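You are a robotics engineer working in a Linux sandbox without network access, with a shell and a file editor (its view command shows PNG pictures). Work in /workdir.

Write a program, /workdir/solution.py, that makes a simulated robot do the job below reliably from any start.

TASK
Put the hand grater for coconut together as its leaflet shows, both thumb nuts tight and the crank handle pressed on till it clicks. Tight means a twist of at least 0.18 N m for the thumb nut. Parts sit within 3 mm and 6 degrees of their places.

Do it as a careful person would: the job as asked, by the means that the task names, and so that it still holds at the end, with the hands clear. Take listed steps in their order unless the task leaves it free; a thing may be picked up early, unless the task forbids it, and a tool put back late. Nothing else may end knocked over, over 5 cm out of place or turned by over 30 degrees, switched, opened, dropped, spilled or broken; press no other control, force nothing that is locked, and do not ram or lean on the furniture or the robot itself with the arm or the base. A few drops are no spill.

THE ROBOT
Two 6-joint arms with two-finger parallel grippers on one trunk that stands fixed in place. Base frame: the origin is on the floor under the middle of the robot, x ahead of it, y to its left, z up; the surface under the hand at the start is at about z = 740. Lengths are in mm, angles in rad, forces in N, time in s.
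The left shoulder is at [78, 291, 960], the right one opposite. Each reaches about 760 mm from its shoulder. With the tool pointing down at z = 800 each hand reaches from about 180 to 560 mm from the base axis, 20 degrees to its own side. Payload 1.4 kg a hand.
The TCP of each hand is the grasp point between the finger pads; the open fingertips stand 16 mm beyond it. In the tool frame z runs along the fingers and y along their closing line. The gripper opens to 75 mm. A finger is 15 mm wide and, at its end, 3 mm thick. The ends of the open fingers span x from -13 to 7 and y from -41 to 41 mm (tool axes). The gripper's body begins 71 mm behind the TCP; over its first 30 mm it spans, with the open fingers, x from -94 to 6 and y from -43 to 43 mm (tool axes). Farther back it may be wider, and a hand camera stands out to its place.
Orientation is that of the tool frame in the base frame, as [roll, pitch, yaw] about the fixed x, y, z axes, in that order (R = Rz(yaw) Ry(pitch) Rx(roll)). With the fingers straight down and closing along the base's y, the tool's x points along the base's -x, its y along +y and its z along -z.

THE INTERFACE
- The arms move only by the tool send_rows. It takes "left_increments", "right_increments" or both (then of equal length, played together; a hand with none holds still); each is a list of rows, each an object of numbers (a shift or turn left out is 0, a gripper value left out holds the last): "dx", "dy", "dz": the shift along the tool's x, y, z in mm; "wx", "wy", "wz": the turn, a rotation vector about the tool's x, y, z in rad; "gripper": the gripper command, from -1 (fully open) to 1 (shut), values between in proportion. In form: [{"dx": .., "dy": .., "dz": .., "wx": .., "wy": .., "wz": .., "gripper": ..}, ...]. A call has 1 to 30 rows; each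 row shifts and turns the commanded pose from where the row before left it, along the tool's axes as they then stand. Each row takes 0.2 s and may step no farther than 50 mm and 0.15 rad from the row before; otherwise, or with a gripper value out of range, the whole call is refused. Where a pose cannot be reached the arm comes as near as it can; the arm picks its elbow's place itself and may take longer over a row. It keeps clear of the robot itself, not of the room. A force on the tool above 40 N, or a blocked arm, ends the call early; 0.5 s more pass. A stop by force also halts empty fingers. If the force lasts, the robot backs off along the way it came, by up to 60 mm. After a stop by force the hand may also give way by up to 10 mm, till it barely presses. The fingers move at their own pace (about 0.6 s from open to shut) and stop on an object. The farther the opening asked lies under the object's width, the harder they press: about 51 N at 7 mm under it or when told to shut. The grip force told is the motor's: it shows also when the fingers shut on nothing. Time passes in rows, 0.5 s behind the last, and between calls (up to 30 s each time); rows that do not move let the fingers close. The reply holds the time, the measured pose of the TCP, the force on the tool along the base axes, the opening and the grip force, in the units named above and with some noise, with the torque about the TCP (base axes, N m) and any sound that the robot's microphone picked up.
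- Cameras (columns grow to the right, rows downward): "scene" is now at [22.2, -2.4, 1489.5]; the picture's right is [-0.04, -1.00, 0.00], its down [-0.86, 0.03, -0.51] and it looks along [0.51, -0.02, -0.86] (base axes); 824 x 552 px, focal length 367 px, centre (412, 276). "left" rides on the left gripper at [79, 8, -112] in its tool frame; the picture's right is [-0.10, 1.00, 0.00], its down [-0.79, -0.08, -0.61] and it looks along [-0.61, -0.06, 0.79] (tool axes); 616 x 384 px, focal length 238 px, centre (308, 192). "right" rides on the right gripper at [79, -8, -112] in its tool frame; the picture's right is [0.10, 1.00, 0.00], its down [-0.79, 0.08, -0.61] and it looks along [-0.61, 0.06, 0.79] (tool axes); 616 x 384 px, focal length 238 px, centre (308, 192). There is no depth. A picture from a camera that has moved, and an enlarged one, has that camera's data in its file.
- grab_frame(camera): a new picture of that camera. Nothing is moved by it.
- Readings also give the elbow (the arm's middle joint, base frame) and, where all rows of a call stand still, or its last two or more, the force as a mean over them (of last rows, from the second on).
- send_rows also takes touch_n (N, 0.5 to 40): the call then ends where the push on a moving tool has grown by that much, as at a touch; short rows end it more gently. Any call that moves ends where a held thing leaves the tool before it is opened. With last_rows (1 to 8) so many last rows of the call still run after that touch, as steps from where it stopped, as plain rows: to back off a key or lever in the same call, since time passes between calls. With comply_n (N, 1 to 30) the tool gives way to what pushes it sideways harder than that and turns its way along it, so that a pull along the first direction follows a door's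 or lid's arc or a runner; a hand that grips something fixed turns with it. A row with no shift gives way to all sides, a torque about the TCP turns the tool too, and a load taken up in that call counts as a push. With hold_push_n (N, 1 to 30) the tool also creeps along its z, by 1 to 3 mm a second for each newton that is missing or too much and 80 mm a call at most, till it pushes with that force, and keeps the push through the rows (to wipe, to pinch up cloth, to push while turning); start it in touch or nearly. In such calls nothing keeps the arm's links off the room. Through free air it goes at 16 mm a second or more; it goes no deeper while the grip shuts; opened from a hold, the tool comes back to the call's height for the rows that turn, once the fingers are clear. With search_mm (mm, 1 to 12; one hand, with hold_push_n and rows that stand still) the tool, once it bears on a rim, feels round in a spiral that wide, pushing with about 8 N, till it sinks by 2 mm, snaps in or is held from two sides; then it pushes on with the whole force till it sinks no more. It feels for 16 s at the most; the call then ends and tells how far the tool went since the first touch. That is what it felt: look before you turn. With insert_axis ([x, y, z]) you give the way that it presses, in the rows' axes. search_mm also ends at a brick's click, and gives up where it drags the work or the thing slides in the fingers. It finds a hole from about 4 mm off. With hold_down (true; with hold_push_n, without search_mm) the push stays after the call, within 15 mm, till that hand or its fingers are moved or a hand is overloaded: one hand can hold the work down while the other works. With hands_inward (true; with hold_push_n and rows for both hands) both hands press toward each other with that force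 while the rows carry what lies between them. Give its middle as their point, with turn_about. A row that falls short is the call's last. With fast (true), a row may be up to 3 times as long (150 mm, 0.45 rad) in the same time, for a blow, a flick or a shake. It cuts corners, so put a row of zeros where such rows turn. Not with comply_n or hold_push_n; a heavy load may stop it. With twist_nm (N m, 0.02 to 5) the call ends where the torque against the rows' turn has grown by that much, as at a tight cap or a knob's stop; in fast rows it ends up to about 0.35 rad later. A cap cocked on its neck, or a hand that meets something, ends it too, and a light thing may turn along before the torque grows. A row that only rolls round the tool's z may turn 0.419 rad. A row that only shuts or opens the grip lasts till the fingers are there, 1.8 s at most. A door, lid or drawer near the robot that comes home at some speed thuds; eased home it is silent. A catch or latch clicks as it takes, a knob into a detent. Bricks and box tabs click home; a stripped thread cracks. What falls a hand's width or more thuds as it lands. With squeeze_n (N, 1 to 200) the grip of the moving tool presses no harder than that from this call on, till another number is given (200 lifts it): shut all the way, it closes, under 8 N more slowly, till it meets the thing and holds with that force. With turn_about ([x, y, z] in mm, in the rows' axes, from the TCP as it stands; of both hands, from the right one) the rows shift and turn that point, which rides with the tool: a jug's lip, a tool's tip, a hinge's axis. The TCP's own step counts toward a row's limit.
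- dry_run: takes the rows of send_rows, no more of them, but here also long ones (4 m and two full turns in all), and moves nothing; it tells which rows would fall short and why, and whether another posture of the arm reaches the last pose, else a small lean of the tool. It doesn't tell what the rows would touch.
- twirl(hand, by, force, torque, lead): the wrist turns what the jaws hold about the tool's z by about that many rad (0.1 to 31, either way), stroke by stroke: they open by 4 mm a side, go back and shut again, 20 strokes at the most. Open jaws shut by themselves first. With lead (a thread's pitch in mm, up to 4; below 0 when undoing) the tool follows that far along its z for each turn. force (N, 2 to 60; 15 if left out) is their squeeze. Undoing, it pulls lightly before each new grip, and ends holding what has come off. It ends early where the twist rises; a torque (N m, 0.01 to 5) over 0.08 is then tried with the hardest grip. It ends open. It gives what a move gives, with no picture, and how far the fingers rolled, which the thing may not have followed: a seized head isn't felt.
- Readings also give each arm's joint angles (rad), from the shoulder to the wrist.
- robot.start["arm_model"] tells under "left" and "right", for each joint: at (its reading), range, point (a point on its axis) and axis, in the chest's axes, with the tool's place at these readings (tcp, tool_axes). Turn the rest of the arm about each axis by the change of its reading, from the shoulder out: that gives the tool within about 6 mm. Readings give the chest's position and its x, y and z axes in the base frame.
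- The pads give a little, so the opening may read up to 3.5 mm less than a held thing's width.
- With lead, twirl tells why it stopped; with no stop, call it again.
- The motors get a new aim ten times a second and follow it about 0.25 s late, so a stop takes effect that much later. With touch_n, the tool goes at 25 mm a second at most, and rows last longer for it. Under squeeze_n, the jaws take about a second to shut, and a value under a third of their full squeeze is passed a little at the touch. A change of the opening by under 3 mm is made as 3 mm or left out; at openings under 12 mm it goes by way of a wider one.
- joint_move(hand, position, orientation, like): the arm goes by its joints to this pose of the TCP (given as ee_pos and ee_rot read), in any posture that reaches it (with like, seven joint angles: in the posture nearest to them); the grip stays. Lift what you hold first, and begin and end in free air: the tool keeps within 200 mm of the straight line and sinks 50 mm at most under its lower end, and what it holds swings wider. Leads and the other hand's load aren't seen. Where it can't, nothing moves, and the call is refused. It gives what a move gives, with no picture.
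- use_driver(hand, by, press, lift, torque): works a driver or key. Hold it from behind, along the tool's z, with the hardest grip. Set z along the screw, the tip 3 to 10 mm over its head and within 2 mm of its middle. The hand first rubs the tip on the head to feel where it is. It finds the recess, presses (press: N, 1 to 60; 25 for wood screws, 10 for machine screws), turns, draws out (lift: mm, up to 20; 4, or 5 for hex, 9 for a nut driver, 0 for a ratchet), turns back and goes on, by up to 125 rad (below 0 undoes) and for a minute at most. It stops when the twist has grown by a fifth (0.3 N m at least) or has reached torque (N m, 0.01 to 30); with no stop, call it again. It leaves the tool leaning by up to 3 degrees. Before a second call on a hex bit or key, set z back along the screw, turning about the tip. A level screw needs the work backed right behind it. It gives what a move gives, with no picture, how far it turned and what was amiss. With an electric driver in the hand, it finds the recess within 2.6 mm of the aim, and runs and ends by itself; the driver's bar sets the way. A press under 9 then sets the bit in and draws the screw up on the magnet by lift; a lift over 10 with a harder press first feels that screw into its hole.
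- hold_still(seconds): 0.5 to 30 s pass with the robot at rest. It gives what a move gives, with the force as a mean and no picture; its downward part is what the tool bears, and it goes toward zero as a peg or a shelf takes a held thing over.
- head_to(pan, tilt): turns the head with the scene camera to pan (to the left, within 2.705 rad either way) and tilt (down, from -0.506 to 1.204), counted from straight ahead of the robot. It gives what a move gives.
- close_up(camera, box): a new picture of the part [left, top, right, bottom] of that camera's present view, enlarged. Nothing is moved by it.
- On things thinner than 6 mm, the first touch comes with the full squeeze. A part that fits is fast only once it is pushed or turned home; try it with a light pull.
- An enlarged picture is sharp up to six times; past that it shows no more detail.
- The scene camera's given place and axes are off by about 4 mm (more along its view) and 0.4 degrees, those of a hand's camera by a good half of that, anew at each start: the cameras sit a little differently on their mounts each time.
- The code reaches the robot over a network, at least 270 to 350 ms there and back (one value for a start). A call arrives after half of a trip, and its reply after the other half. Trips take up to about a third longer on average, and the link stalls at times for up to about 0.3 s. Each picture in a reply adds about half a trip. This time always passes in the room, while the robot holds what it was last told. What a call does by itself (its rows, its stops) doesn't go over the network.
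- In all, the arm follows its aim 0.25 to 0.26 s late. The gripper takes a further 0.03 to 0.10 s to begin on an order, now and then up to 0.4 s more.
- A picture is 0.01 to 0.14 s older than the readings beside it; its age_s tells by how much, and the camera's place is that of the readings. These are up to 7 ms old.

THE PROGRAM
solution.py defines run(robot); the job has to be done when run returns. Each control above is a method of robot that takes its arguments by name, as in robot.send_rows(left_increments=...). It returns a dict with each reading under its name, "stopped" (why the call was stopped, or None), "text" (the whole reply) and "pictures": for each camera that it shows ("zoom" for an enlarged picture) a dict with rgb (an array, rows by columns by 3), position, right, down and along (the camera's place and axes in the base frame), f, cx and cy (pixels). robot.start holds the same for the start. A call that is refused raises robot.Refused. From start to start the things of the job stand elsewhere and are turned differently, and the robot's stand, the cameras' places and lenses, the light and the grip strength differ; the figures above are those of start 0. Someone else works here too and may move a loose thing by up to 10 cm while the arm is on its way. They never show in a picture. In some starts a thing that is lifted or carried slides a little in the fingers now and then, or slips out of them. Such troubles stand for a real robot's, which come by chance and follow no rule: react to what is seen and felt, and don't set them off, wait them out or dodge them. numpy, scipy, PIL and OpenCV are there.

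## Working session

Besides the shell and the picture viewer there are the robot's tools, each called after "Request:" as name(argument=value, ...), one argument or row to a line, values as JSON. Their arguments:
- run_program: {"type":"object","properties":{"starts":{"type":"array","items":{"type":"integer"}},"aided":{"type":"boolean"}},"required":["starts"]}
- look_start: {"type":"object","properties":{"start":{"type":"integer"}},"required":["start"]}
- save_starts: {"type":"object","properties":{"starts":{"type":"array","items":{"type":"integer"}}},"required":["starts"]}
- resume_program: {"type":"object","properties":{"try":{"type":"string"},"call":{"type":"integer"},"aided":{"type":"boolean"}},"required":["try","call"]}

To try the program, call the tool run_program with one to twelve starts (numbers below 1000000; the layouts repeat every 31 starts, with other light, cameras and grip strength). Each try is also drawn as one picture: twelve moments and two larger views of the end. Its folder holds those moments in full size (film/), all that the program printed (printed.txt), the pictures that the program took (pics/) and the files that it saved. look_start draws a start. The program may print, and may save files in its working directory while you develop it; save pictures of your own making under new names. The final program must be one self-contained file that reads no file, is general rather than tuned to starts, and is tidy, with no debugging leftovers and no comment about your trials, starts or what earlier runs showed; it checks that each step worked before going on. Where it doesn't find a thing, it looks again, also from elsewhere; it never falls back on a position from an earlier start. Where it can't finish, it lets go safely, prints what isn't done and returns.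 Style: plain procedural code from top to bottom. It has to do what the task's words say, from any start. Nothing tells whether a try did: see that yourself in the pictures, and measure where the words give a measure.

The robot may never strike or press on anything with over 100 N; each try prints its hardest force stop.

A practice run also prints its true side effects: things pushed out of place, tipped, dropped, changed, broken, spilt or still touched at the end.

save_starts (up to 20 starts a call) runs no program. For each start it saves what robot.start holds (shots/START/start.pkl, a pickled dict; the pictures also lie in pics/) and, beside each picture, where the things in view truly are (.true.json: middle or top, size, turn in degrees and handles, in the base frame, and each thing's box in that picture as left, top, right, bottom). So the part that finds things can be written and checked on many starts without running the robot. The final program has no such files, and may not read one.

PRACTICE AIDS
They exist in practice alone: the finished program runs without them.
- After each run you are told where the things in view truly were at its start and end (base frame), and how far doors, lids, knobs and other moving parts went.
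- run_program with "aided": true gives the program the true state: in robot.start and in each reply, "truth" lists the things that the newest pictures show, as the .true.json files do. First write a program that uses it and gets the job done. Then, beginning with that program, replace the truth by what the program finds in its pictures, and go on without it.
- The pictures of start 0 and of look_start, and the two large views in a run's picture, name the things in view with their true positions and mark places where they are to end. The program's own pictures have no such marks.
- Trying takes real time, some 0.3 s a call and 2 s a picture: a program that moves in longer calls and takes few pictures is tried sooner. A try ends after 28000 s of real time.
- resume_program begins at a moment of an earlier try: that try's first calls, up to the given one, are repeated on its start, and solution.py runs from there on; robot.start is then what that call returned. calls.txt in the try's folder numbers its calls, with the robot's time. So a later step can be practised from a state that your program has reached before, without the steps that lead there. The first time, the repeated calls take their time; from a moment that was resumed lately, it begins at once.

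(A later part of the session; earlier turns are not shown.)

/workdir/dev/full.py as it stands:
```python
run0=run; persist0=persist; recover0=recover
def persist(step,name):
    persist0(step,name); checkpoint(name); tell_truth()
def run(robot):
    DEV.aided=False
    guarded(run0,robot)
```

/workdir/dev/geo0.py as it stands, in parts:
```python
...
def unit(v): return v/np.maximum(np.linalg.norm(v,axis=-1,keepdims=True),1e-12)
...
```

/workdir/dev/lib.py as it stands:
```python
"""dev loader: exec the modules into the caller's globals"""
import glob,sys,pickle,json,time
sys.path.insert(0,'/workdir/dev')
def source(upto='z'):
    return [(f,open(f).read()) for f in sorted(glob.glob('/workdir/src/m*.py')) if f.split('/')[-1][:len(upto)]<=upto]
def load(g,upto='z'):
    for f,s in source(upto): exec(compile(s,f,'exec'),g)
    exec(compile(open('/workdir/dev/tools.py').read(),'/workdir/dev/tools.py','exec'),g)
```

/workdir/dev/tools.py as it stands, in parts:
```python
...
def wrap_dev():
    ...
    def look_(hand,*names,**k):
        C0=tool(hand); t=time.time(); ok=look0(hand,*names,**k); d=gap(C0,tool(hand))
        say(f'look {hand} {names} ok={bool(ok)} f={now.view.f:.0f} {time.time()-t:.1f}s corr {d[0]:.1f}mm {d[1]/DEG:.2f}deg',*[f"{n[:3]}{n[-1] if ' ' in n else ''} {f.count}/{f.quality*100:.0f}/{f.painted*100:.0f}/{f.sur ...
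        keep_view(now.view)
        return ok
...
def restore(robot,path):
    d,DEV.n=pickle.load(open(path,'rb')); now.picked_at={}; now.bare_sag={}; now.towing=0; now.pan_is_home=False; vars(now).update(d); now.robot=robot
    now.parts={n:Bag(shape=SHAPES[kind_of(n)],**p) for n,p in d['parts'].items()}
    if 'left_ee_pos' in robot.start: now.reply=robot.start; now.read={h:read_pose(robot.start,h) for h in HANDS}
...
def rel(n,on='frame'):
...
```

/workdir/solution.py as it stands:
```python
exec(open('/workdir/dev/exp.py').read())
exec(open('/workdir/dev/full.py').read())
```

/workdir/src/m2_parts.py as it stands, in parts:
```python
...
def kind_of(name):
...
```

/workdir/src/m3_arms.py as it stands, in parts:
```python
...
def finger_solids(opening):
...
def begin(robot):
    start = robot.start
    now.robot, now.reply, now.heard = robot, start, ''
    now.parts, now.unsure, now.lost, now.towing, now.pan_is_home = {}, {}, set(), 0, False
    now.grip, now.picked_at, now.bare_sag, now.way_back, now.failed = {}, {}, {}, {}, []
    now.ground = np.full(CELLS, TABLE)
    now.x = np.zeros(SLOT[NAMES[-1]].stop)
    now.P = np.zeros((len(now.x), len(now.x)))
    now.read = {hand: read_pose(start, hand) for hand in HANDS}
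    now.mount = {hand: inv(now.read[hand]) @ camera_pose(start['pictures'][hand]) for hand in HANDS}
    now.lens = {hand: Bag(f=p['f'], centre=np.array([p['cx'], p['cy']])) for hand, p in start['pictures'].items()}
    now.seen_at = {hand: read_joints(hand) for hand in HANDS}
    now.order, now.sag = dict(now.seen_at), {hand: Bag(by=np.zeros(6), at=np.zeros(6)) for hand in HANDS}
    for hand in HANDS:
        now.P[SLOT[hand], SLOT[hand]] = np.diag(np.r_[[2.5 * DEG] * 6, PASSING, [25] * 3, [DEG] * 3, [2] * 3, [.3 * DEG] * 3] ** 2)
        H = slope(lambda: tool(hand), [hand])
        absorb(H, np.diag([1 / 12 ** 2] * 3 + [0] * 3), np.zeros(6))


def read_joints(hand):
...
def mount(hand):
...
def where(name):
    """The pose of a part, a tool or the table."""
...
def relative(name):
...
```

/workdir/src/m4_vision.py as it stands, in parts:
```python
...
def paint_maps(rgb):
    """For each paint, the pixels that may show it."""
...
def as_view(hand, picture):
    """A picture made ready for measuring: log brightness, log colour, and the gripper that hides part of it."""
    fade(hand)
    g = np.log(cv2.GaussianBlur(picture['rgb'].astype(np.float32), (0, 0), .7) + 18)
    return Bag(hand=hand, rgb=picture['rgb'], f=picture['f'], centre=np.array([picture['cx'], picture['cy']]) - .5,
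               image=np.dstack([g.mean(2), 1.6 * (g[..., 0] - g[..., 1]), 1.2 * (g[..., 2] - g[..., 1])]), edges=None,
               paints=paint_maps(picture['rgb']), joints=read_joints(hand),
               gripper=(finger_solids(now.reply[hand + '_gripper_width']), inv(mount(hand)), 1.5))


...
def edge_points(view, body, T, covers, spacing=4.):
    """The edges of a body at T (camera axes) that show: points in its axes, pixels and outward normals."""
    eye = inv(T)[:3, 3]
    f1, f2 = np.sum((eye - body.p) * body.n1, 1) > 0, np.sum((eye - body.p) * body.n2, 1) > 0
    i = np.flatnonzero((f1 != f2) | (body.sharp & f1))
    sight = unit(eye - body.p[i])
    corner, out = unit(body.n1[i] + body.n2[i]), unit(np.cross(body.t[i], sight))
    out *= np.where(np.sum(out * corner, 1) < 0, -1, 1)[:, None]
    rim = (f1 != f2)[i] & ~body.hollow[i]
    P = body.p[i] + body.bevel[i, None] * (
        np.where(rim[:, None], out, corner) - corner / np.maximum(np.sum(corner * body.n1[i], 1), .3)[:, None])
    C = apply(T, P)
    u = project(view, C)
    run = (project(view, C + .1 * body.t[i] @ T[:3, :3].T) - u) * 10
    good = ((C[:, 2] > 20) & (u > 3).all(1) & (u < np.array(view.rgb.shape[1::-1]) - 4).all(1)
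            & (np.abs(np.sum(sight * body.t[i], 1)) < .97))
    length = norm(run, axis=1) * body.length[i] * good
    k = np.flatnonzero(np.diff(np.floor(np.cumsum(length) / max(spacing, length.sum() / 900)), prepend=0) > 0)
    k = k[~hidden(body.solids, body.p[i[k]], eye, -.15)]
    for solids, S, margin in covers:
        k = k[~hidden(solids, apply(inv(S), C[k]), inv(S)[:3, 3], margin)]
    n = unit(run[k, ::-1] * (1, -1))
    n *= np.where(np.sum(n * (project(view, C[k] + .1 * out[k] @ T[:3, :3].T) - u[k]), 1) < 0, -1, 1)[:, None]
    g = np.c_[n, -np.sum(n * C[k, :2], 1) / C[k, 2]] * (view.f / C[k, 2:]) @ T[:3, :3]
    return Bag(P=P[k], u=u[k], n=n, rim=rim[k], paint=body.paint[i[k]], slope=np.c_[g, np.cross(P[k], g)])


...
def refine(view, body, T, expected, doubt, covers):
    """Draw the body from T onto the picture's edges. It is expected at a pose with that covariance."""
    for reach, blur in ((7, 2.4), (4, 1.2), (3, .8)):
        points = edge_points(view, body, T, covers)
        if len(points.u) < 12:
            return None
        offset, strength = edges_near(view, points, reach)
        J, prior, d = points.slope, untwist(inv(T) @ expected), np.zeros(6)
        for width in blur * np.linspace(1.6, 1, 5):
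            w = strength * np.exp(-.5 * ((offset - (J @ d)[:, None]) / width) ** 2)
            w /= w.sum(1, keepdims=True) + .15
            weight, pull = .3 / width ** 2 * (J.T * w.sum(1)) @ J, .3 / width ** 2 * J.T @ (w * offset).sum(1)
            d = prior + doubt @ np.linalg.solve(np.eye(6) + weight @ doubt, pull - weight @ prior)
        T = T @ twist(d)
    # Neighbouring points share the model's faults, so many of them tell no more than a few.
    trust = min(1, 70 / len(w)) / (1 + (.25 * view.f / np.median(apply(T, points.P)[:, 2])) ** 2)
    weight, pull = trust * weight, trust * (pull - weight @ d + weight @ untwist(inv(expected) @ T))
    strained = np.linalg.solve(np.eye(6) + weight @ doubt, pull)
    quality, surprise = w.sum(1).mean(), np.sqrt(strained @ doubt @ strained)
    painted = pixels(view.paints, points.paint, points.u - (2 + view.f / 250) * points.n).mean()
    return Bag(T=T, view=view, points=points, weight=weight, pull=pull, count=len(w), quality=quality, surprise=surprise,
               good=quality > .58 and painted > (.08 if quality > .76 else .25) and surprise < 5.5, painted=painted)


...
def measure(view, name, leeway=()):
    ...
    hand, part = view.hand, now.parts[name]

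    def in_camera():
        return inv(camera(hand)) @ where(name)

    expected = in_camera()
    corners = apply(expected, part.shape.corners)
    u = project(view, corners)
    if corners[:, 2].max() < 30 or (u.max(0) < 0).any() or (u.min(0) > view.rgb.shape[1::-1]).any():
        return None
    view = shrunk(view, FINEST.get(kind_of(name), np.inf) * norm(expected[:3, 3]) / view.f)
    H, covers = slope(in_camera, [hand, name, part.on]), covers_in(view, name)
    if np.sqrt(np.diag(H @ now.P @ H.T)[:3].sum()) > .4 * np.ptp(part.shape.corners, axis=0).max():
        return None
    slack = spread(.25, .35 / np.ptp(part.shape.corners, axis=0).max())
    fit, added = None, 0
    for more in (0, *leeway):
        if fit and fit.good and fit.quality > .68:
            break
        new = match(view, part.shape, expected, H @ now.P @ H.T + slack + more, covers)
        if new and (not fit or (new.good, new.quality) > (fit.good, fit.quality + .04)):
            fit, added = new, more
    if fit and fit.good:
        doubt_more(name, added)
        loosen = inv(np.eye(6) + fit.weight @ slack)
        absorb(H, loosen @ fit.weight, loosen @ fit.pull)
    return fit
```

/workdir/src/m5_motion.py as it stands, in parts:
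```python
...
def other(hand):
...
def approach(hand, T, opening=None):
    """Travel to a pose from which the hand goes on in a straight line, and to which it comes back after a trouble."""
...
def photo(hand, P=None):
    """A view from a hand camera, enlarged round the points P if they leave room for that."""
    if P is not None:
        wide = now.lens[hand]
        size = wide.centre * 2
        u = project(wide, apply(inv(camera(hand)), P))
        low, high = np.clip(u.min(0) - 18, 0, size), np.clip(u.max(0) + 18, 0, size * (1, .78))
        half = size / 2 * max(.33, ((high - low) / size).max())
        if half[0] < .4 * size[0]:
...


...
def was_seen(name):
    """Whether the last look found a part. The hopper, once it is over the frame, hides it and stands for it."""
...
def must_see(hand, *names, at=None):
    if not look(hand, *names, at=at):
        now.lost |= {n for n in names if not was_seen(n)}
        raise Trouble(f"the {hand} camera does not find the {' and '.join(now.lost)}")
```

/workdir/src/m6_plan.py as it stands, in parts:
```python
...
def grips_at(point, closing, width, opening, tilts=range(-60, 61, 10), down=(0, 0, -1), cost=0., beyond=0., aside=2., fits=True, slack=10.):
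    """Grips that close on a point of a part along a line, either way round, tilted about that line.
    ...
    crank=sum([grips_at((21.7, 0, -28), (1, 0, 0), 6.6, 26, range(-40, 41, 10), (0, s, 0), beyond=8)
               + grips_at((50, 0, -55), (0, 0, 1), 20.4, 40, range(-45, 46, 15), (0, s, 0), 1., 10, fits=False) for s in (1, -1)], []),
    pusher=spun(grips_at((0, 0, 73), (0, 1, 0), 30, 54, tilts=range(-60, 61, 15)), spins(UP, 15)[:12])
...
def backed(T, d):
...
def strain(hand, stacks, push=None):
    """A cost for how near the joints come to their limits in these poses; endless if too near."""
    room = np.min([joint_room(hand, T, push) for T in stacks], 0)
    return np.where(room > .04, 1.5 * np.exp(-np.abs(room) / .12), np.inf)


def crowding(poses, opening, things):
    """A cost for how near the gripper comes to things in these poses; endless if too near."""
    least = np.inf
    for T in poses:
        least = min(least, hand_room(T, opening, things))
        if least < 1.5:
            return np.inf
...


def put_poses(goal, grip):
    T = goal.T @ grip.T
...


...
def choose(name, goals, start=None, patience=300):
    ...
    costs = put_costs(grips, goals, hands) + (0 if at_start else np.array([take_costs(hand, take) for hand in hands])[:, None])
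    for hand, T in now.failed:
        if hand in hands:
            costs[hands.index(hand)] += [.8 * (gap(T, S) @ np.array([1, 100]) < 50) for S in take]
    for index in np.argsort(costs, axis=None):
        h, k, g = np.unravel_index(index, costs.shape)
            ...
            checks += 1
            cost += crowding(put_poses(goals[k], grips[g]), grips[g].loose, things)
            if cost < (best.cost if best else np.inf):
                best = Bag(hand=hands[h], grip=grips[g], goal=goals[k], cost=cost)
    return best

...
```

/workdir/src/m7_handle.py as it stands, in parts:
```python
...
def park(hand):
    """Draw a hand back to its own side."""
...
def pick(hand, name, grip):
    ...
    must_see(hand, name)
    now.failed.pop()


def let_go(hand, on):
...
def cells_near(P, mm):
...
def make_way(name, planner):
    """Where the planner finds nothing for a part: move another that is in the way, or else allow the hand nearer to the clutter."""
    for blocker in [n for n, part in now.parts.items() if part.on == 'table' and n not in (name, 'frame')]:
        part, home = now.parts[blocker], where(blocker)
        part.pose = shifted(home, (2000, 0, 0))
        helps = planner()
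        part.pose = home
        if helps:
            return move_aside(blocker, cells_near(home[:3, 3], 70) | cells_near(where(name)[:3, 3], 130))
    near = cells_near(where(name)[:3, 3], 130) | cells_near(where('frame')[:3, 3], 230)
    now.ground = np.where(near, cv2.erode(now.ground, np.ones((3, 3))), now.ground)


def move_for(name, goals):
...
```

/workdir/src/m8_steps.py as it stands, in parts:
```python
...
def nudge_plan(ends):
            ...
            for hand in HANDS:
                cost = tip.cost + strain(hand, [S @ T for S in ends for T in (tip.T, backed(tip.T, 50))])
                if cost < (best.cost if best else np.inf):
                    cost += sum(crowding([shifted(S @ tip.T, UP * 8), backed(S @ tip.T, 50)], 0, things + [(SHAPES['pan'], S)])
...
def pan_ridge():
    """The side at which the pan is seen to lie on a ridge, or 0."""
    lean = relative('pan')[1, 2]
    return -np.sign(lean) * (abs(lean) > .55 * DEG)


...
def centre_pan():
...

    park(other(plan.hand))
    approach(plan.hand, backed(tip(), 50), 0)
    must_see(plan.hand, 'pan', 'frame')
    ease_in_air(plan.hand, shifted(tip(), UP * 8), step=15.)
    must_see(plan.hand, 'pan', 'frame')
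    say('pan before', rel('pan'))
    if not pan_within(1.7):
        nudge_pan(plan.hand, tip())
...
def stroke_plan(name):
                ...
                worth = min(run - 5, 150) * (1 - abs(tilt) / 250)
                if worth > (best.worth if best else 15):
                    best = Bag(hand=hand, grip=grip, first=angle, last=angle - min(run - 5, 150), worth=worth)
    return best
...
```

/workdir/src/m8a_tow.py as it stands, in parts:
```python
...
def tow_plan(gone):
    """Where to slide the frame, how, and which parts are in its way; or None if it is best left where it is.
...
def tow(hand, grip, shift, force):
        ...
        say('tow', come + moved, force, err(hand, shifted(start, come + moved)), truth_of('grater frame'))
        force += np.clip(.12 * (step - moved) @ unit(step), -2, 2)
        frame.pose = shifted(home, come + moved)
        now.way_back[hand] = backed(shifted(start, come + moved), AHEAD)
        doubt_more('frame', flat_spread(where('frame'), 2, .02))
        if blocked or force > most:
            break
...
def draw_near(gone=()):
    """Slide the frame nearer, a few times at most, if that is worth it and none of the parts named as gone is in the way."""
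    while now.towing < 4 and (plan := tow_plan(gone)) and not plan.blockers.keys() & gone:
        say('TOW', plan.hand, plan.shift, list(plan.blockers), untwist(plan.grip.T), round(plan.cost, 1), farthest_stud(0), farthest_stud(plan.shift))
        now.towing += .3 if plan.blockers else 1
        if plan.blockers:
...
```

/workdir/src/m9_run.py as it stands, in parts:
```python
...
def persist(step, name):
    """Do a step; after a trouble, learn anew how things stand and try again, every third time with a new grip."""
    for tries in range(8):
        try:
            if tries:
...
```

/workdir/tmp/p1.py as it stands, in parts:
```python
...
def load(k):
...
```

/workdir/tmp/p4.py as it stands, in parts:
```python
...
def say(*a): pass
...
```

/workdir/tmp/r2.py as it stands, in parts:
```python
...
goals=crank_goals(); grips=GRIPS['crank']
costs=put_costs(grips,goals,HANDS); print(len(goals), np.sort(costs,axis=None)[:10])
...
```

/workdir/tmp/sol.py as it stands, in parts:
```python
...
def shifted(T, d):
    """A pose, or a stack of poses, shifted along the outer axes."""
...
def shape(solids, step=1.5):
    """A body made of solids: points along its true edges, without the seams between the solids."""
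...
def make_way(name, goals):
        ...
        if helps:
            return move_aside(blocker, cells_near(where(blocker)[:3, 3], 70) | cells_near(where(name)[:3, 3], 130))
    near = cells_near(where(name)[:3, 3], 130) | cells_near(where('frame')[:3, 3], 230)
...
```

View /workdir/tmp/a.png

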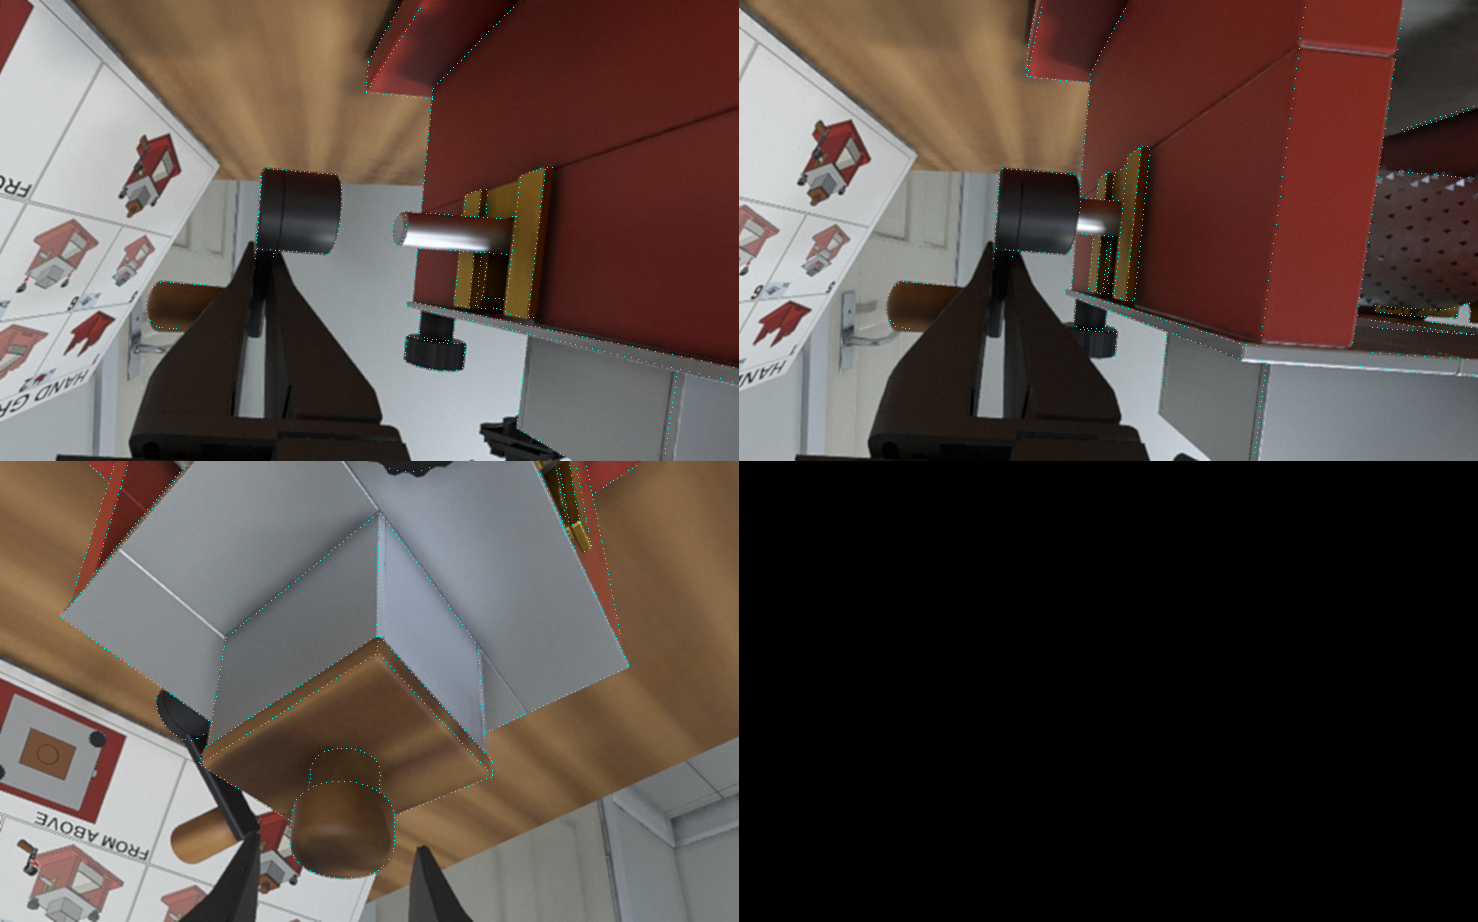

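```bash
cd /workdir; cat > tmp/r4.py <<'E'
import sys,re; sys.path.insert(0,'/workdir/dev'); import lib; lib.load(globals())
for run in ('048_start33','044_start2','048_start41','048_start45','045_start42'):
    L=pickle.load(open(f'runs/{run}/log.pkl','rb')); n0=int(re.findall(r'\[(\d+)\|\d+\] pressed',open(f'runs/{run}/dbg.txt').read())[-1]); last=None; out=[]
    for e in L:
        if e['n']<n0-2: continue
        for t in e['reply'].get('truth') or []:
            if t['name']=='crank handle' and t['centre']!=last: last=t['centre']; out.append(f"{e['n']-n0}:{e['reply'].get('time',0):.0f}s z{last[2]:.0f}")
    print(run,*out)
print([t for t in e['reply']['truth'] if t['name'] in('crank handle','pinned roller')])
E
python tmp/r4.py
```

```text
048_start33 -2:1614s z859 0:1619s z859 2:1621s z859 42:1693s z858
044_start2 -2:1312s z853 0:1317s z854 25:1363s z853 26:0s z853
048_start41 -2:1085s z853 0:1090s z853 3:1093s z813 4:1094s z813
048_start45 -2:994s z854 0:998s z854 2:1000s z854 3:1002s z814 4:1003s z813
045_start42 -2:1172s z840 0:1177s z840 3:1180s z813 4:1182s z814
[{'name': 'pinned roller', 'centre': [393.0, 37.0, 840.0], 'size': [48.0, 48.0, 182.0], 'yaw': 170.0, 'tilt': 90, 'foot_top_z': [808.0, 872.0]}, {'name': 'crank handle', 'centre': [368.0, -68.0, 814.0], 'size': [81.0, 27.0, 69.0], 'yaw': 170.0, 'tilt': 90, 'foot_top_z': [771.0, 856.0]}]
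```

```bash
cd /workdir; cat > tmp/e1.py <<'E'
import sys; sys.path.insert(0,'dev'); from ed import *
sub('m3',"now.parts, now.unsure, now.lost, now.towing, now.pan_is_home = {}, {}, set(), 0, False",
 "now.parts, now.unsure, now.lost, now.pan_is_home = {}, {}, set(), False\n    now.daring = now.lenience = 0.")
sub('m3',"now.lens = {hand: Bag(f=p['f'], centre=np.array([p['cx'], p['cy']])) for hand, p in start['pictures'].items()}",
 "now.lens = {name: Bag(f=p['f'], centre=np.array([p['cx'], p['cy']]), size=np.array(p['rgb'].shape[1::-1]))\n                for name, p in start['pictures'].items()}")
sub('m4',"paints=paint_maps(picture['rgb']), joints=read_joints(hand),","paints=paint_maps(picture['rgb']), joints=read_joints(hand), size=np.array(g.shape[1::-1]),")
sub('m4',"(u < np.array(view.rgb.shape[1::-1]) - 4).all(1)","(u < view.size - 4).all(1)")
sub('m4',"(u.min(0) > view.rgb.shape[1::-1]).any()","(u.min(0) > view.size).any()")
sub('m4',"""    return Bag(T=T, view=view, points=points, weight=weight, pull=pull, count=len(w), quality=quality, surprise=surprise,
               good=quality > .58 and painted > (.08 if quality > .76 else .25) and surprise < 5.5, painted=painted)
""","""    return Bag(T=T, view=view, points=points, weight=weight, pull=pull, quality=quality, surprise=surprise, painted=painted)


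def is_good(name, fit):
    \"\"\"Whether a fit can be trusted. The bright pan shows few inner edges, but on the red frame its paint is telling.\"\"\"
    least = .45 if name == 'pan' and now.parts[name].on == 'frame' and fit.painted > .9 else .58 - now.lenience
    return fit.quality > least and fit.painted > (.08 if fit.quality > .76 else .25) and fit.surprise < 5.5
""")
sub('m4',"""        if new and (not fit or (new.good, new.quality) > (fit.good, fit.quality + .04)):
            fit, added = new, more
""","""        if new:
            new.good = is_good(name, new)
            if not fit or (new.good, new.quality) > (fit.good, fit.quality + .04):
                fit, added = new, more
""")
sub('m5',"""        wide = now.lens[hand]
        size = wide.centre * 2
""","""        wide, size = now.lens[hand], now.lens[hand].size
""")
sub('m5',"""        now.lost |= {n for n in names if not was_seen(n)}
""","""        now.lost |= {n for n in names if not was_seen(n)}
        now.lenience = min(now.lenience + .02, .1)
""")
sub('m6',"return np.where(room > .04, 1.5","return np.where(room > .04 - .025 * now.daring, 1.5")
sub('m6',"if least < 1.5:","if least < 1.5 - 3 * now.daring:")
sub('m6',"def put_poses(goal, grip):",'''def blindness(hand, T, opening, name, S, things):
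    """A cost for how little the camera sees of a part at S when the tool is at T; endless if too little."""
    back = inv(T @ mount(hand))
    covers = [(finger_solids(opening), inv(mount(hand)), 1.5)] + [(thing.solids, back @ R, .3) for thing, R in things]
    count = len(edge_points(now.lens[hand], SHAPES[kind_of(name)], back @ S, covers).u)
    return 8 * np.exp(-count / 12) if count > 15 else np.inf


def bad_luck(hand, T):
    """A cost for each time that a try with the tool near T has failed."""
    return .8 * sum(hand == tried and gap(T, S) @ np.array([1, 100]) < 50 for tried, S in now.failed)


def put_poses(goal, grip):''')
sub('m6',"""    for hand, T in now.failed:
        if hand in hands:
            costs[hands.index(hand)] += [.8 * (gap(T, S) @ np.array([1, 100]) < 50) for S in take]
""","""    costs += np.array([[bad_luck(hand, T) for T in take] for hand in hands])[:, None]
""")
sub('m6',"""            cost += crowding(put_poses(goals[k], grips[g]), grips[g].loose, things)
""","""            cost += crowding(put_poses(goals[k], grips[g]), grips[g].loose, things)
            if cost < np.inf and goals[k].on != 'table':
                cost += blindness(hands[h], goals[k].T @ grips[g].T, grips[g].width, name, goals[k].T, things)
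""")
sub('m6',"""               + grips_at((50, 0, -55), (0, 0, 1), 20.4, 40, range(-45, 46, 15), (0, s, 0), 1., 10, fits=False) for s in (1, -1)], []),""",
"""               + grips_at((21.7, 0, -28), (1, 0, 0), 6.6, 26, (-55, -45, -35, 35, 45, 55), (0, s, 0), 1., 13, fits=False)
               + grips_at((9, 0, 0), (0, 0, 1), 26.2, 44, range(-60, 61, 15), (0, s, 0), 1., 10, fits=False)
               + grips_at((12.5, 0, 0), (1, 0, 0), 25, 44, range(-60, 61, 15), (0, s, 0), 1., 10, fits=False)
               + grips_at((50, 0, -55), (0, 0, 1), 20.4, 40, range(-45, 46, 15), (0, s, 0), 1., 10, fits=False) for s in (1, -1)], []),""")
sub('m7',"""move another that is in the way, or else allow the hand nearer to the clutter.""","""move another that is in the way, or else allow narrower margins.""")
sub('m7',"""        part, home = now.parts[blocker], where(blocker)
        part.pose = shifted(home, (2000, 0, 0))
""","""        part, home = now.parts[blocker], now.parts[blocker].pose
        part.pose = shifted(home, (2000, 0, 0))
""")
sub('m7',"cells_near(home[:3, 3], 70)","cells_near(where(blocker)[:3, 3], 70)")
sub('m7',"""    now.ground = np.where(near, cv2.erode(now.ground, np.ones((3, 3))), now.ground)
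""","""    now.ground = np.where(near, cv2.erode(now.ground, np.ones((3, 3))), now.ground)
    now.daring = min(now.daring + .2, 1)
""")
sub('m8',"""                cost = tip.cost + strain(hand, [S @ T for S in ends for T in (tip.T, backed(tip.T, 50))])
""","""                cost = tip.cost + strain(hand, [S @ T for S in ends for T in (tip.T, backed(tip.T, 50))]) + bad_luck(hand, ends[0] @ tip.T)
""")
sub('m8',"""    lean = relative('pan')[1, 2]
    return -np.sign(lean) * (abs(lean) > .55 * DEG)
""","""    lean, height = relative('pan')[1, 2], relative('pan')[2, 3] - 18
    return -np.sign(lean) * (abs(lean) > .55 * DEG and height + 65 * abs(lean) > .9)
""")
sub('m8',"""    park(other(plan.hand))
    approach(plan.hand, backed(tip(), 50), 0)
""","""    park(other(plan.hand))
    now.failed.append((plan.hand, tip()))
    approach(plan.hand, backed(tip(), 50), 0)
""")
sub('m8',"""    say('pan before', rel('pan'))
""","""    now.failed.pop()
    say('pan before', rel('pan'))
""")
sub('m8',"""                if worth > (best.worth if best else 15):
""","""                if worth > (best.worth if best else 15) and blindness(hand, T[angle // 5 % 72], grip.opening, name, turns[0], things) < 1.2:
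""")
sub('m8a',"""        force += np.clip(.12 * (step - moved) @ unit(step), -2, 2)
""","""        stuck = force == most and norm(moved) < 4
        force = min(force + np.clip(.12 * (step - moved) @ unit(step), -2, 2), most)
""")
sub('m8a',"if blocked or force > most:","if blocked or stuck:")
sub('m8a',"""    while now.towing < 4 and (plan := tow_plan(gone)) and not plan.blockers.keys() & gone:
""","""    effort = 0
    while effort < 4 and (plan := tow_plan(gone)) and not plan.blockers.keys() & gone:
""")
sub('m8a',"now.towing += .3 if","effort += .3 if")
sub('m9',"""    for tries in range(8):
""","""    now.daring = now.lenience = 0.
    for tries in range(8):
""")
E
python tmp/e1.py; sed -i 's/now.towing=0;/now.daring=now.lenience=0.;/; s/{f.count}/{len(f.points.u)}/' dev/tools.py
python - <<'E'
import re
s=open('/workdir/dev/tools.py').read()
s=s.replace("    now.parts={n:Bag(shape","    for l in now.lens.values(): l.size=l.centre*2\n    now.parts={n:Bag(shape")
open('/workdir/dev/tools.py','w').write(s)
E
grep -n "count\|\.good\|def load_view" dev/dims.py tmp/m1.py | head; sed -n 1,30p dev/dims.py; python tmp/r2.py | tail -9; python tmp/p4.py
```

```text
dev/dims.py:4:def load_view(path):
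"""refit part dimensions on saved views (ov/*.pkl)"""
import sys; sys.path.insert(0,'/workdir/dev'); import lib; lib.load(globals())
import glob
def load_view(path):
    d=pickle.load(open(path,'rb')); g=np.log(cv2.GaussianBlur(d['rgb'].astype(np.float32),(0,0),.7)+18)
    return Bag(hand=d['hand'],rgb=d['rgb'],f=d['f'],centre=d['centre'],edges=None,C=d['C'],parts=d['parts'],good=d['good'],path=path,opening=d['opening'],mount=d['mount'],
      image=np.dstack([g.mean(2),1.6*(g[...,0]-g[...,1]),1.2*(g[...,2]-g[...,1])]),paints=paint_maps(d['rgb']),gripper=(finger_solids(d['opening']),inv(d['mount']),1.5))
def covers(v,name): return [v.gripper]+[(SHAPES[kind_of(n)].solids,inv(v.C)@T,1.) for n,(on,T) in v.parts.items() if n!=name]
def fit_dims(views,name,make,par,steps,rounds=2,doubt=np.diag(np.r_[[1.5]*3,[.01]*3]**2),width=1.):
    Ts=[inv(v.C)@v.parts[name][1] for v in views]; cov=[covers(v,name) for v in views]
    def score(par):
        b=shape(make(**par)); tot=cnt=0
        for v,T,c in zip(views,Ts,cov):
            p=edge_points(v,b,T,c)
            if len(p.u)<12: continue
            o,s=edges_near(v,p,3); tot+=(s*np.exp(-.5*(o/width)**2)).max(1).sum(); cnt+=len(o)
        return tot/cnt
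    for r in range(rounds):
        b=shape(make(**par))
        for i,v in enumerate(views):
            f=refine(v,b,Ts[i],Ts[i],doubt,cov[i])
            if f: Ts[i]=f.T
        for k,vals in steps.items():
            sc=[score({**par,k:par[k]+d}) for d in vals]; print(k,[f'{par[k]+d:.1f}:{s:.3f}' for d,s in zip(vals,sc)],flush=True); par[k]+=vals[int(np.argmax(sc))]
    return par,Ts
def small(v,s):
    if s>=1: return v
    rgb=cv2.resize(v.rgb,None,fx=s,fy=s,interpolation=cv2.INTER_AREA); g=np.log(cv2.GaussianBlur(rgb.astype(np.float32),(0,0),.7)+18)
    return Bag(**{**vars(v),'rgb':rgb,'f':v.f*s,'centre':(v.centre+.5)*s-.5,'edges':None,'paints':paint_maps(rgb),'image':np.dstack([g.mean(2),1.6*(g[...,0]-g[...,1]),1.2*(g[...,2]-g[...,1])])})
 inf inf inf inf inf inf inf inf inf inf inf inf inf]
right [inf inf inf inf inf inf inf inf inf inf inf inf inf inf inf inf inf inf inf inf inf inf inf inf inf inf inf inf inf inf inf inf inf inf inf inf inf inf inf inf inf inf inf inf inf inf inf inf inf
 inf inf inf inf inf inf inf inf inf inf inf inf inf inf inf inf inf inf inf inf inf inf inf inf inf inf inf inf inf inf inf inf inf inf inf inf inf inf inf inf 0.5 0.3 inf inf inf inf inf inf inf
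 inf inf inf inf inf inf inf 0.8 0.3 inf inf inf inf inf inf inf inf 0.8 0.8 inf inf inf 1.4 0.4 inf inf inf inf inf inf inf inf inf inf inf inf inf inf inf inf 0.8 0.2 0.7 inf inf inf inf inf inf
 inf inf inf inf inf inf inf inf inf inf inf inf inf]
[inf inf inf inf inf inf inf inf inf inf inf inf inf inf inf inf inf inf inf inf inf inf inf inf inf inf inf inf inf inf inf inf inf inf inf inf inf inf inf inf inf inf inf inf inf inf inf inf inf
 inf inf inf inf inf inf inf inf inf inf inf inf inf inf inf inf inf inf inf inf inf inf inf inf inf inf inf inf inf inf inf inf inf inf 0.6 inf inf inf inf inf inf inf 0.7 0.5 inf inf inf inf inf
 inf inf inf inf inf inf inf inf 0.8 inf inf inf inf inf inf inf inf inf inf inf inf inf inf inf inf inf inf inf inf inf inf inf inf inf 0.2 0.2 0.3 inf inf inf 0.5 0.4 0.2 0.1 inf inf inf inf inf
 inf inf inf inf inf inf inf inf inf inf inf inf inf]
0 far 548 nut 2 []
1 far 468 pusher []
2 far 509 hopper []
3 far 569 hopper ['hopper d569 none:0 few:36']
4 far 548 hopper []
5 far 566 pusher []
6 far 484 hopper []
7 far 642 pusher ['roller d489 none:0 few:36']
8 far 539 hopper []
9 far 478 hopper []
10 far 547 nut 2 []
11 far 571 pusher []
12 far 607 hopper ['hopper d607 none:0 few:36', 'nut 1 d574 none:0 few:36']
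13 far 503 nut 1 []
14 far 562 pusher []
15 far 490 hopper []
16 far 565 nut 2 []
17 far 425 hopper ['block 2 d271 none:0 few:2']
18 far 537 pusher []
19 far 519 hopper []
```

```bash
cd /workdir; sed -i "s/return Bag(hand=d\['hand'\],rgb=d\['rgb'\],/return Bag(size=np.array(d['rgb'].shape[1::-1]),hand=d['hand'],rgb=d['rgb'],/" dev/dims.py; (python tmp/p1.py 0,1,2,3,4,5,6,7,8,9 > tmp/o1.txt 2>&1 &) ; timeout 560 python tmp/p1.py 10,11,12,13,14,15,16,17,18,19 > tmp/o2.txt 2>&1; sleep 15; cat tmp/o1.txt tmp/o2.txt
```

```text
0 pa l1.5/p15 nr0.9 (rol r2) (pus l1) TOW r50 -105,-15 571>469 nr0.5 bl l0.5 bl r1.1 ro r1.3 <469> ho l0.9/30 nu r1.0/15 [r10/140] nu r1.5/30 [r10/140] cr r1.7 pu l1.4 12s
1 pa l1.6/p15 nl0.7 (blo l1) bl l0.6 (blo r2) bl r0.9 (rol r2) TOW l60 -105,-15 572>474 nl1.4 ro r2.3 <474> ho l0.4/20 nu r1.2/15 [l30/150] nu r1.2/15 [r10/130] (cra r2) cr r1.2 pu r1.3 23s
2 pa l1.6/p0 nl1.3 (blo l1) (rol r2) (nut r1) TOW l50 -120,15 590>474 nl0.5 bl l0.3 bl l0.5 ro r1.4 <474> ho l1.1/20 nu r0.8/0 [l10/140] (nut r3) nu l1.4/30 [l10/140] cr l1.2 pu r1.5 25s
3 pa r1.3/p0 nr0.8 bl r1.3 (blo r2) bl r2.0 (rol l2) (nut r1) TOW r60 -120,15 590>476 nr1.3 ro r1.6 <476> ho l2.9/50 nu r1.0/0 [r10/140] nu r1.4/30 [r10/130] cr r1.6 pu r1.2 22s
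4 pa r2.1/p15 nr0.6 (rol r2) TOW r50 -75,0 546>471 nr0.5 bl r0.6 bl r0.3 ro r1.2 <471> ho r0.9/30 nu r0.7/0 [r30/140] nu r1.1/15 [r10/150] cr r1.0 pu r1.0 10s
5 pa l1.2/p8 nl0.8 (rol r2) (nut r1) TOW l50 -105,0 569>475 nl0.5 bl l0.4 (blo l2) bl l0.8 ro r1.3 <475> ho l1.2/20 nu l0.7/0 [l30/150] nu r1.1/15 [r10/120] cr r1.0 pu r1.6 18s
6 pa l2.1/p15 nl0.7 (blo l1) bl l0.8 (blo l2) bl l1.4 (rol r2) TOW l60 -150,-15 619>491 nl1.4 ro r2.5 <491> ho l0.5/10 nu r1.4/30 [l20/110] nu r1.4/30 [l30/150] (pus r1) cr r1.3 pu r1.3 16s
10 pa l1.4/p15 nl0.5 (blo l1) bl l0.3 bl l0.7 ro l2.3 <507> ho l0.3/10 nu l0.8/0 [l30/150] nu l1.6/30 [l30/80] (pus l1) cr l1.3 pu l1.0 13s
11 pa l1.3/p8 nl0.7 bl l1.0 bl r1.6 (rol r2) (cra l2) TOW l60 -150,-45 622>470 nl1.3 ro r1.2 <470> ho l1.0/20 nu r1.3/0 [r10/130] nu r1.1/15 [l30/150] cr l1.7 pu r1.5 19s
12 pa l1.5/p8 nl0.6 bl l0.7 bl l2.0 (rol l2) TOW l60 -105,0 570>466 nl1.3 ro l1.1 <466> ho l2.0/40 nu l1.6/30 [l10/125] nu l2.6/45 [l10/150] cr l1.0 pu l1.1 10s
13 pa l3.8/p15 nr0.8 bl r1.0 bl l1.1 (rol r2) TOW r60 -120,0 581>472 nr1.3 ro r1.6 <472> ho l1.0/30 nu r1.2/15 [l30/150] nu r1.2/15 [r10/130] cr r1.1 pu r1.4 14s
14 pa l1.4/p15 nl0.5 bl l2.0 bl l2.3 ro l1.2 <496> ho l0.5/0 nu l0.7/0 [l30/150] nu l1.6/15 [r70/70] cr l1.4 pu l1.5 6s
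15 pa l1.3/p8 nl0.8 (blo l1) bl l0.9 (blo l2) bl r1.7 (rol l2) (nut r2) TOW r30 -180,0 623>471 nl1.3 ro l1.0 <471> ho l0.5/10 nu r1.2/15 [r10/125] nu r1.2/15 [l30/150] (cra l3) cr r1.2 pu r1.3 28s
16 pa l1.1/p8 nl0.5 (rol l3) TOW l50 -60,0 523>466 nl0.4 bl l1.6 bl l1.8 ro l1.2 <466> ho l0.3/0 nu l0.7/0 [l30/150] nu l1.5/30 [l10/150] cr l1.6 pu l1.0 10s
17 pa l2.0/p15 nr0.5 bl r1.2 (blo l3) bl l0.8 ro r3.1 <470> ho l1.5/30 nu r1.0/0 [l30/150] nu r1.2/0 [r40/85] (pus r1) (cra r3) cr r1.2 pu r1.5 12s
18 pa l1.3/p15 nl0.5 (rol l4) TOW l50 -60,0 528>469 nl0.4 bl l0.3 bl l0.3 (pus r2) ro l1.4 <469> ho l0.7/20 nu l0.7/0 [l30/150] nu l1.2/15 [l10/150] cr l1.4 (pus r2) pu l0.9 20s
19 pa r1.3/p0 nr0.7 bl r0.8 bl r1.7 (rol r2) TOW r60 -90,0 559>473 nr1.3 ro r1.2 <473> ho l1.8/40 nu r1.0/0 [r10/140] nu r1.3/15 [r10/130] cr r1.0 pu r1.2 11s
```

```bash
cd /workdir; sleep 20; tail -n +8 tmp/o1.txt; cat dev/build.py
```

```text
"""python dev/build.py dev  -> solution.py execs the sources with logging;  python dev/build.py -> tidy single file"""
import sys,glob,re,ast
if sys.argv[1:]==['dev']:
    open('/workdir/solution.py','w').write("exec(open('/workdir/dev/exp.py').read())\nexec(open('/workdir/dev/full.py').read())\n"); sys.exit()
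src='\n\n\n'.join(open(f).read().strip('\n') for f in sorted(glob.glob('/workdir/src/m*.py')))+'\n'
lines=src.split('\n'); drop=set()
def is_say(n): return isinstance(n,ast.Expr) and isinstance(n.value,ast.Call) and getattr(n.value.func,'id','')=='say'
for n in ast.walk(ast.parse(src)):
    if is_say(n) or isinstance(n,ast.If) and not n.orelse and all(map(is_say,n.body)): drop|=set(range(n.lineno-1,n.end_lineno))
out='\n'.join(l for i,l in enumerate(lines) if i not in drop); ast.parse(out); assert 'say(' not in out
open(sys.argv[1] if sys.argv[1:] else '/workdir/solution.py','w').write(out); print(len(out.split('\n')),'lines')
```

```bash
cd /workdir; sleep 45; tail -n +8 tmp/o1.txt; ps aux | grep p1.py | head -3
```

```text
7 (pan l1) (pan r1) (blo l1) (rol l2) (hop r4) (nut r1) TOW r50 -195,15 678>488 pa r1.3/p15 nl0.4 bl l0.3 bl l0.7 ro l2.4 <488> ho r1.7/40 nu l1.2/0 [l30/150] nu l2.0/30 [l20/100] cr r2.1 pu r2.9 69s
8 pa l4.1/p15 nl1.2 bl l1.2 bl r1.7 (rol r3) (nut r1) TOW r60 -150,0 621>487 nl1.3 ro r2.4 <487> ho l1.2/30 nu r1.2/15 [l30/150] nu r1.4/30 [r40/85] (pus r1) cr r1.0 pu r1.3 21s
9 pa l1.2/p8 nr0.5 bl r1.0 bl r0.9 (nut r1) ro r2.4 <497> ho l2.6/40 nu r1.2/15 [l30/140] nu r1.4/30 [r40/75] (cra r3) cr r1.3 pu r1.3 8s
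agent    14550  0.0  0.0   4320  2640 ?        S    03:09   0:00 grep p1.py
```

```bash
cd /workdir; python dev/build.py dev; cat dev/exp.py dev/full.py
```

```text
import sys,traceback; sys.path.insert(0,'/workdir/dev')
import lib; lib.load(globals()); wrap_dev()
def guarded(f,robot):
    try: f(robot)
    except Exception: say(traceback.format_exc()); print(traceback.format_exc()[-90:])
    finally: pickle.dump(DEV.log,open('log.pkl','wb'))
def show(p): say('PLAN',p.hand,f'cost {p.cost:.2f}','grip',untwist(p.grip.T),'goal',untwist(p.goal.pose))
def resume_all(robot,run,ck,first,last=None):
    restore(robot,f'/workdir/runs/{run}/ck{ck}.pkl'); DEV.aided=False
    names=[n for n,_ in STEPS]
    try:
        for n,step in STEPS[names.index(first):(names.index(last)+1 if last else None)]: persist(step,n); say('DONE',n)
    except Trouble as why: print(why)
    finish()
run0=run; persist0=persist; recover0=recover
def persist(step,name):
    persist0(step,name); checkpoint(name); tell_truth()
def run(robot):
    DEV.aided=False
    guarded(run0,robot)
```

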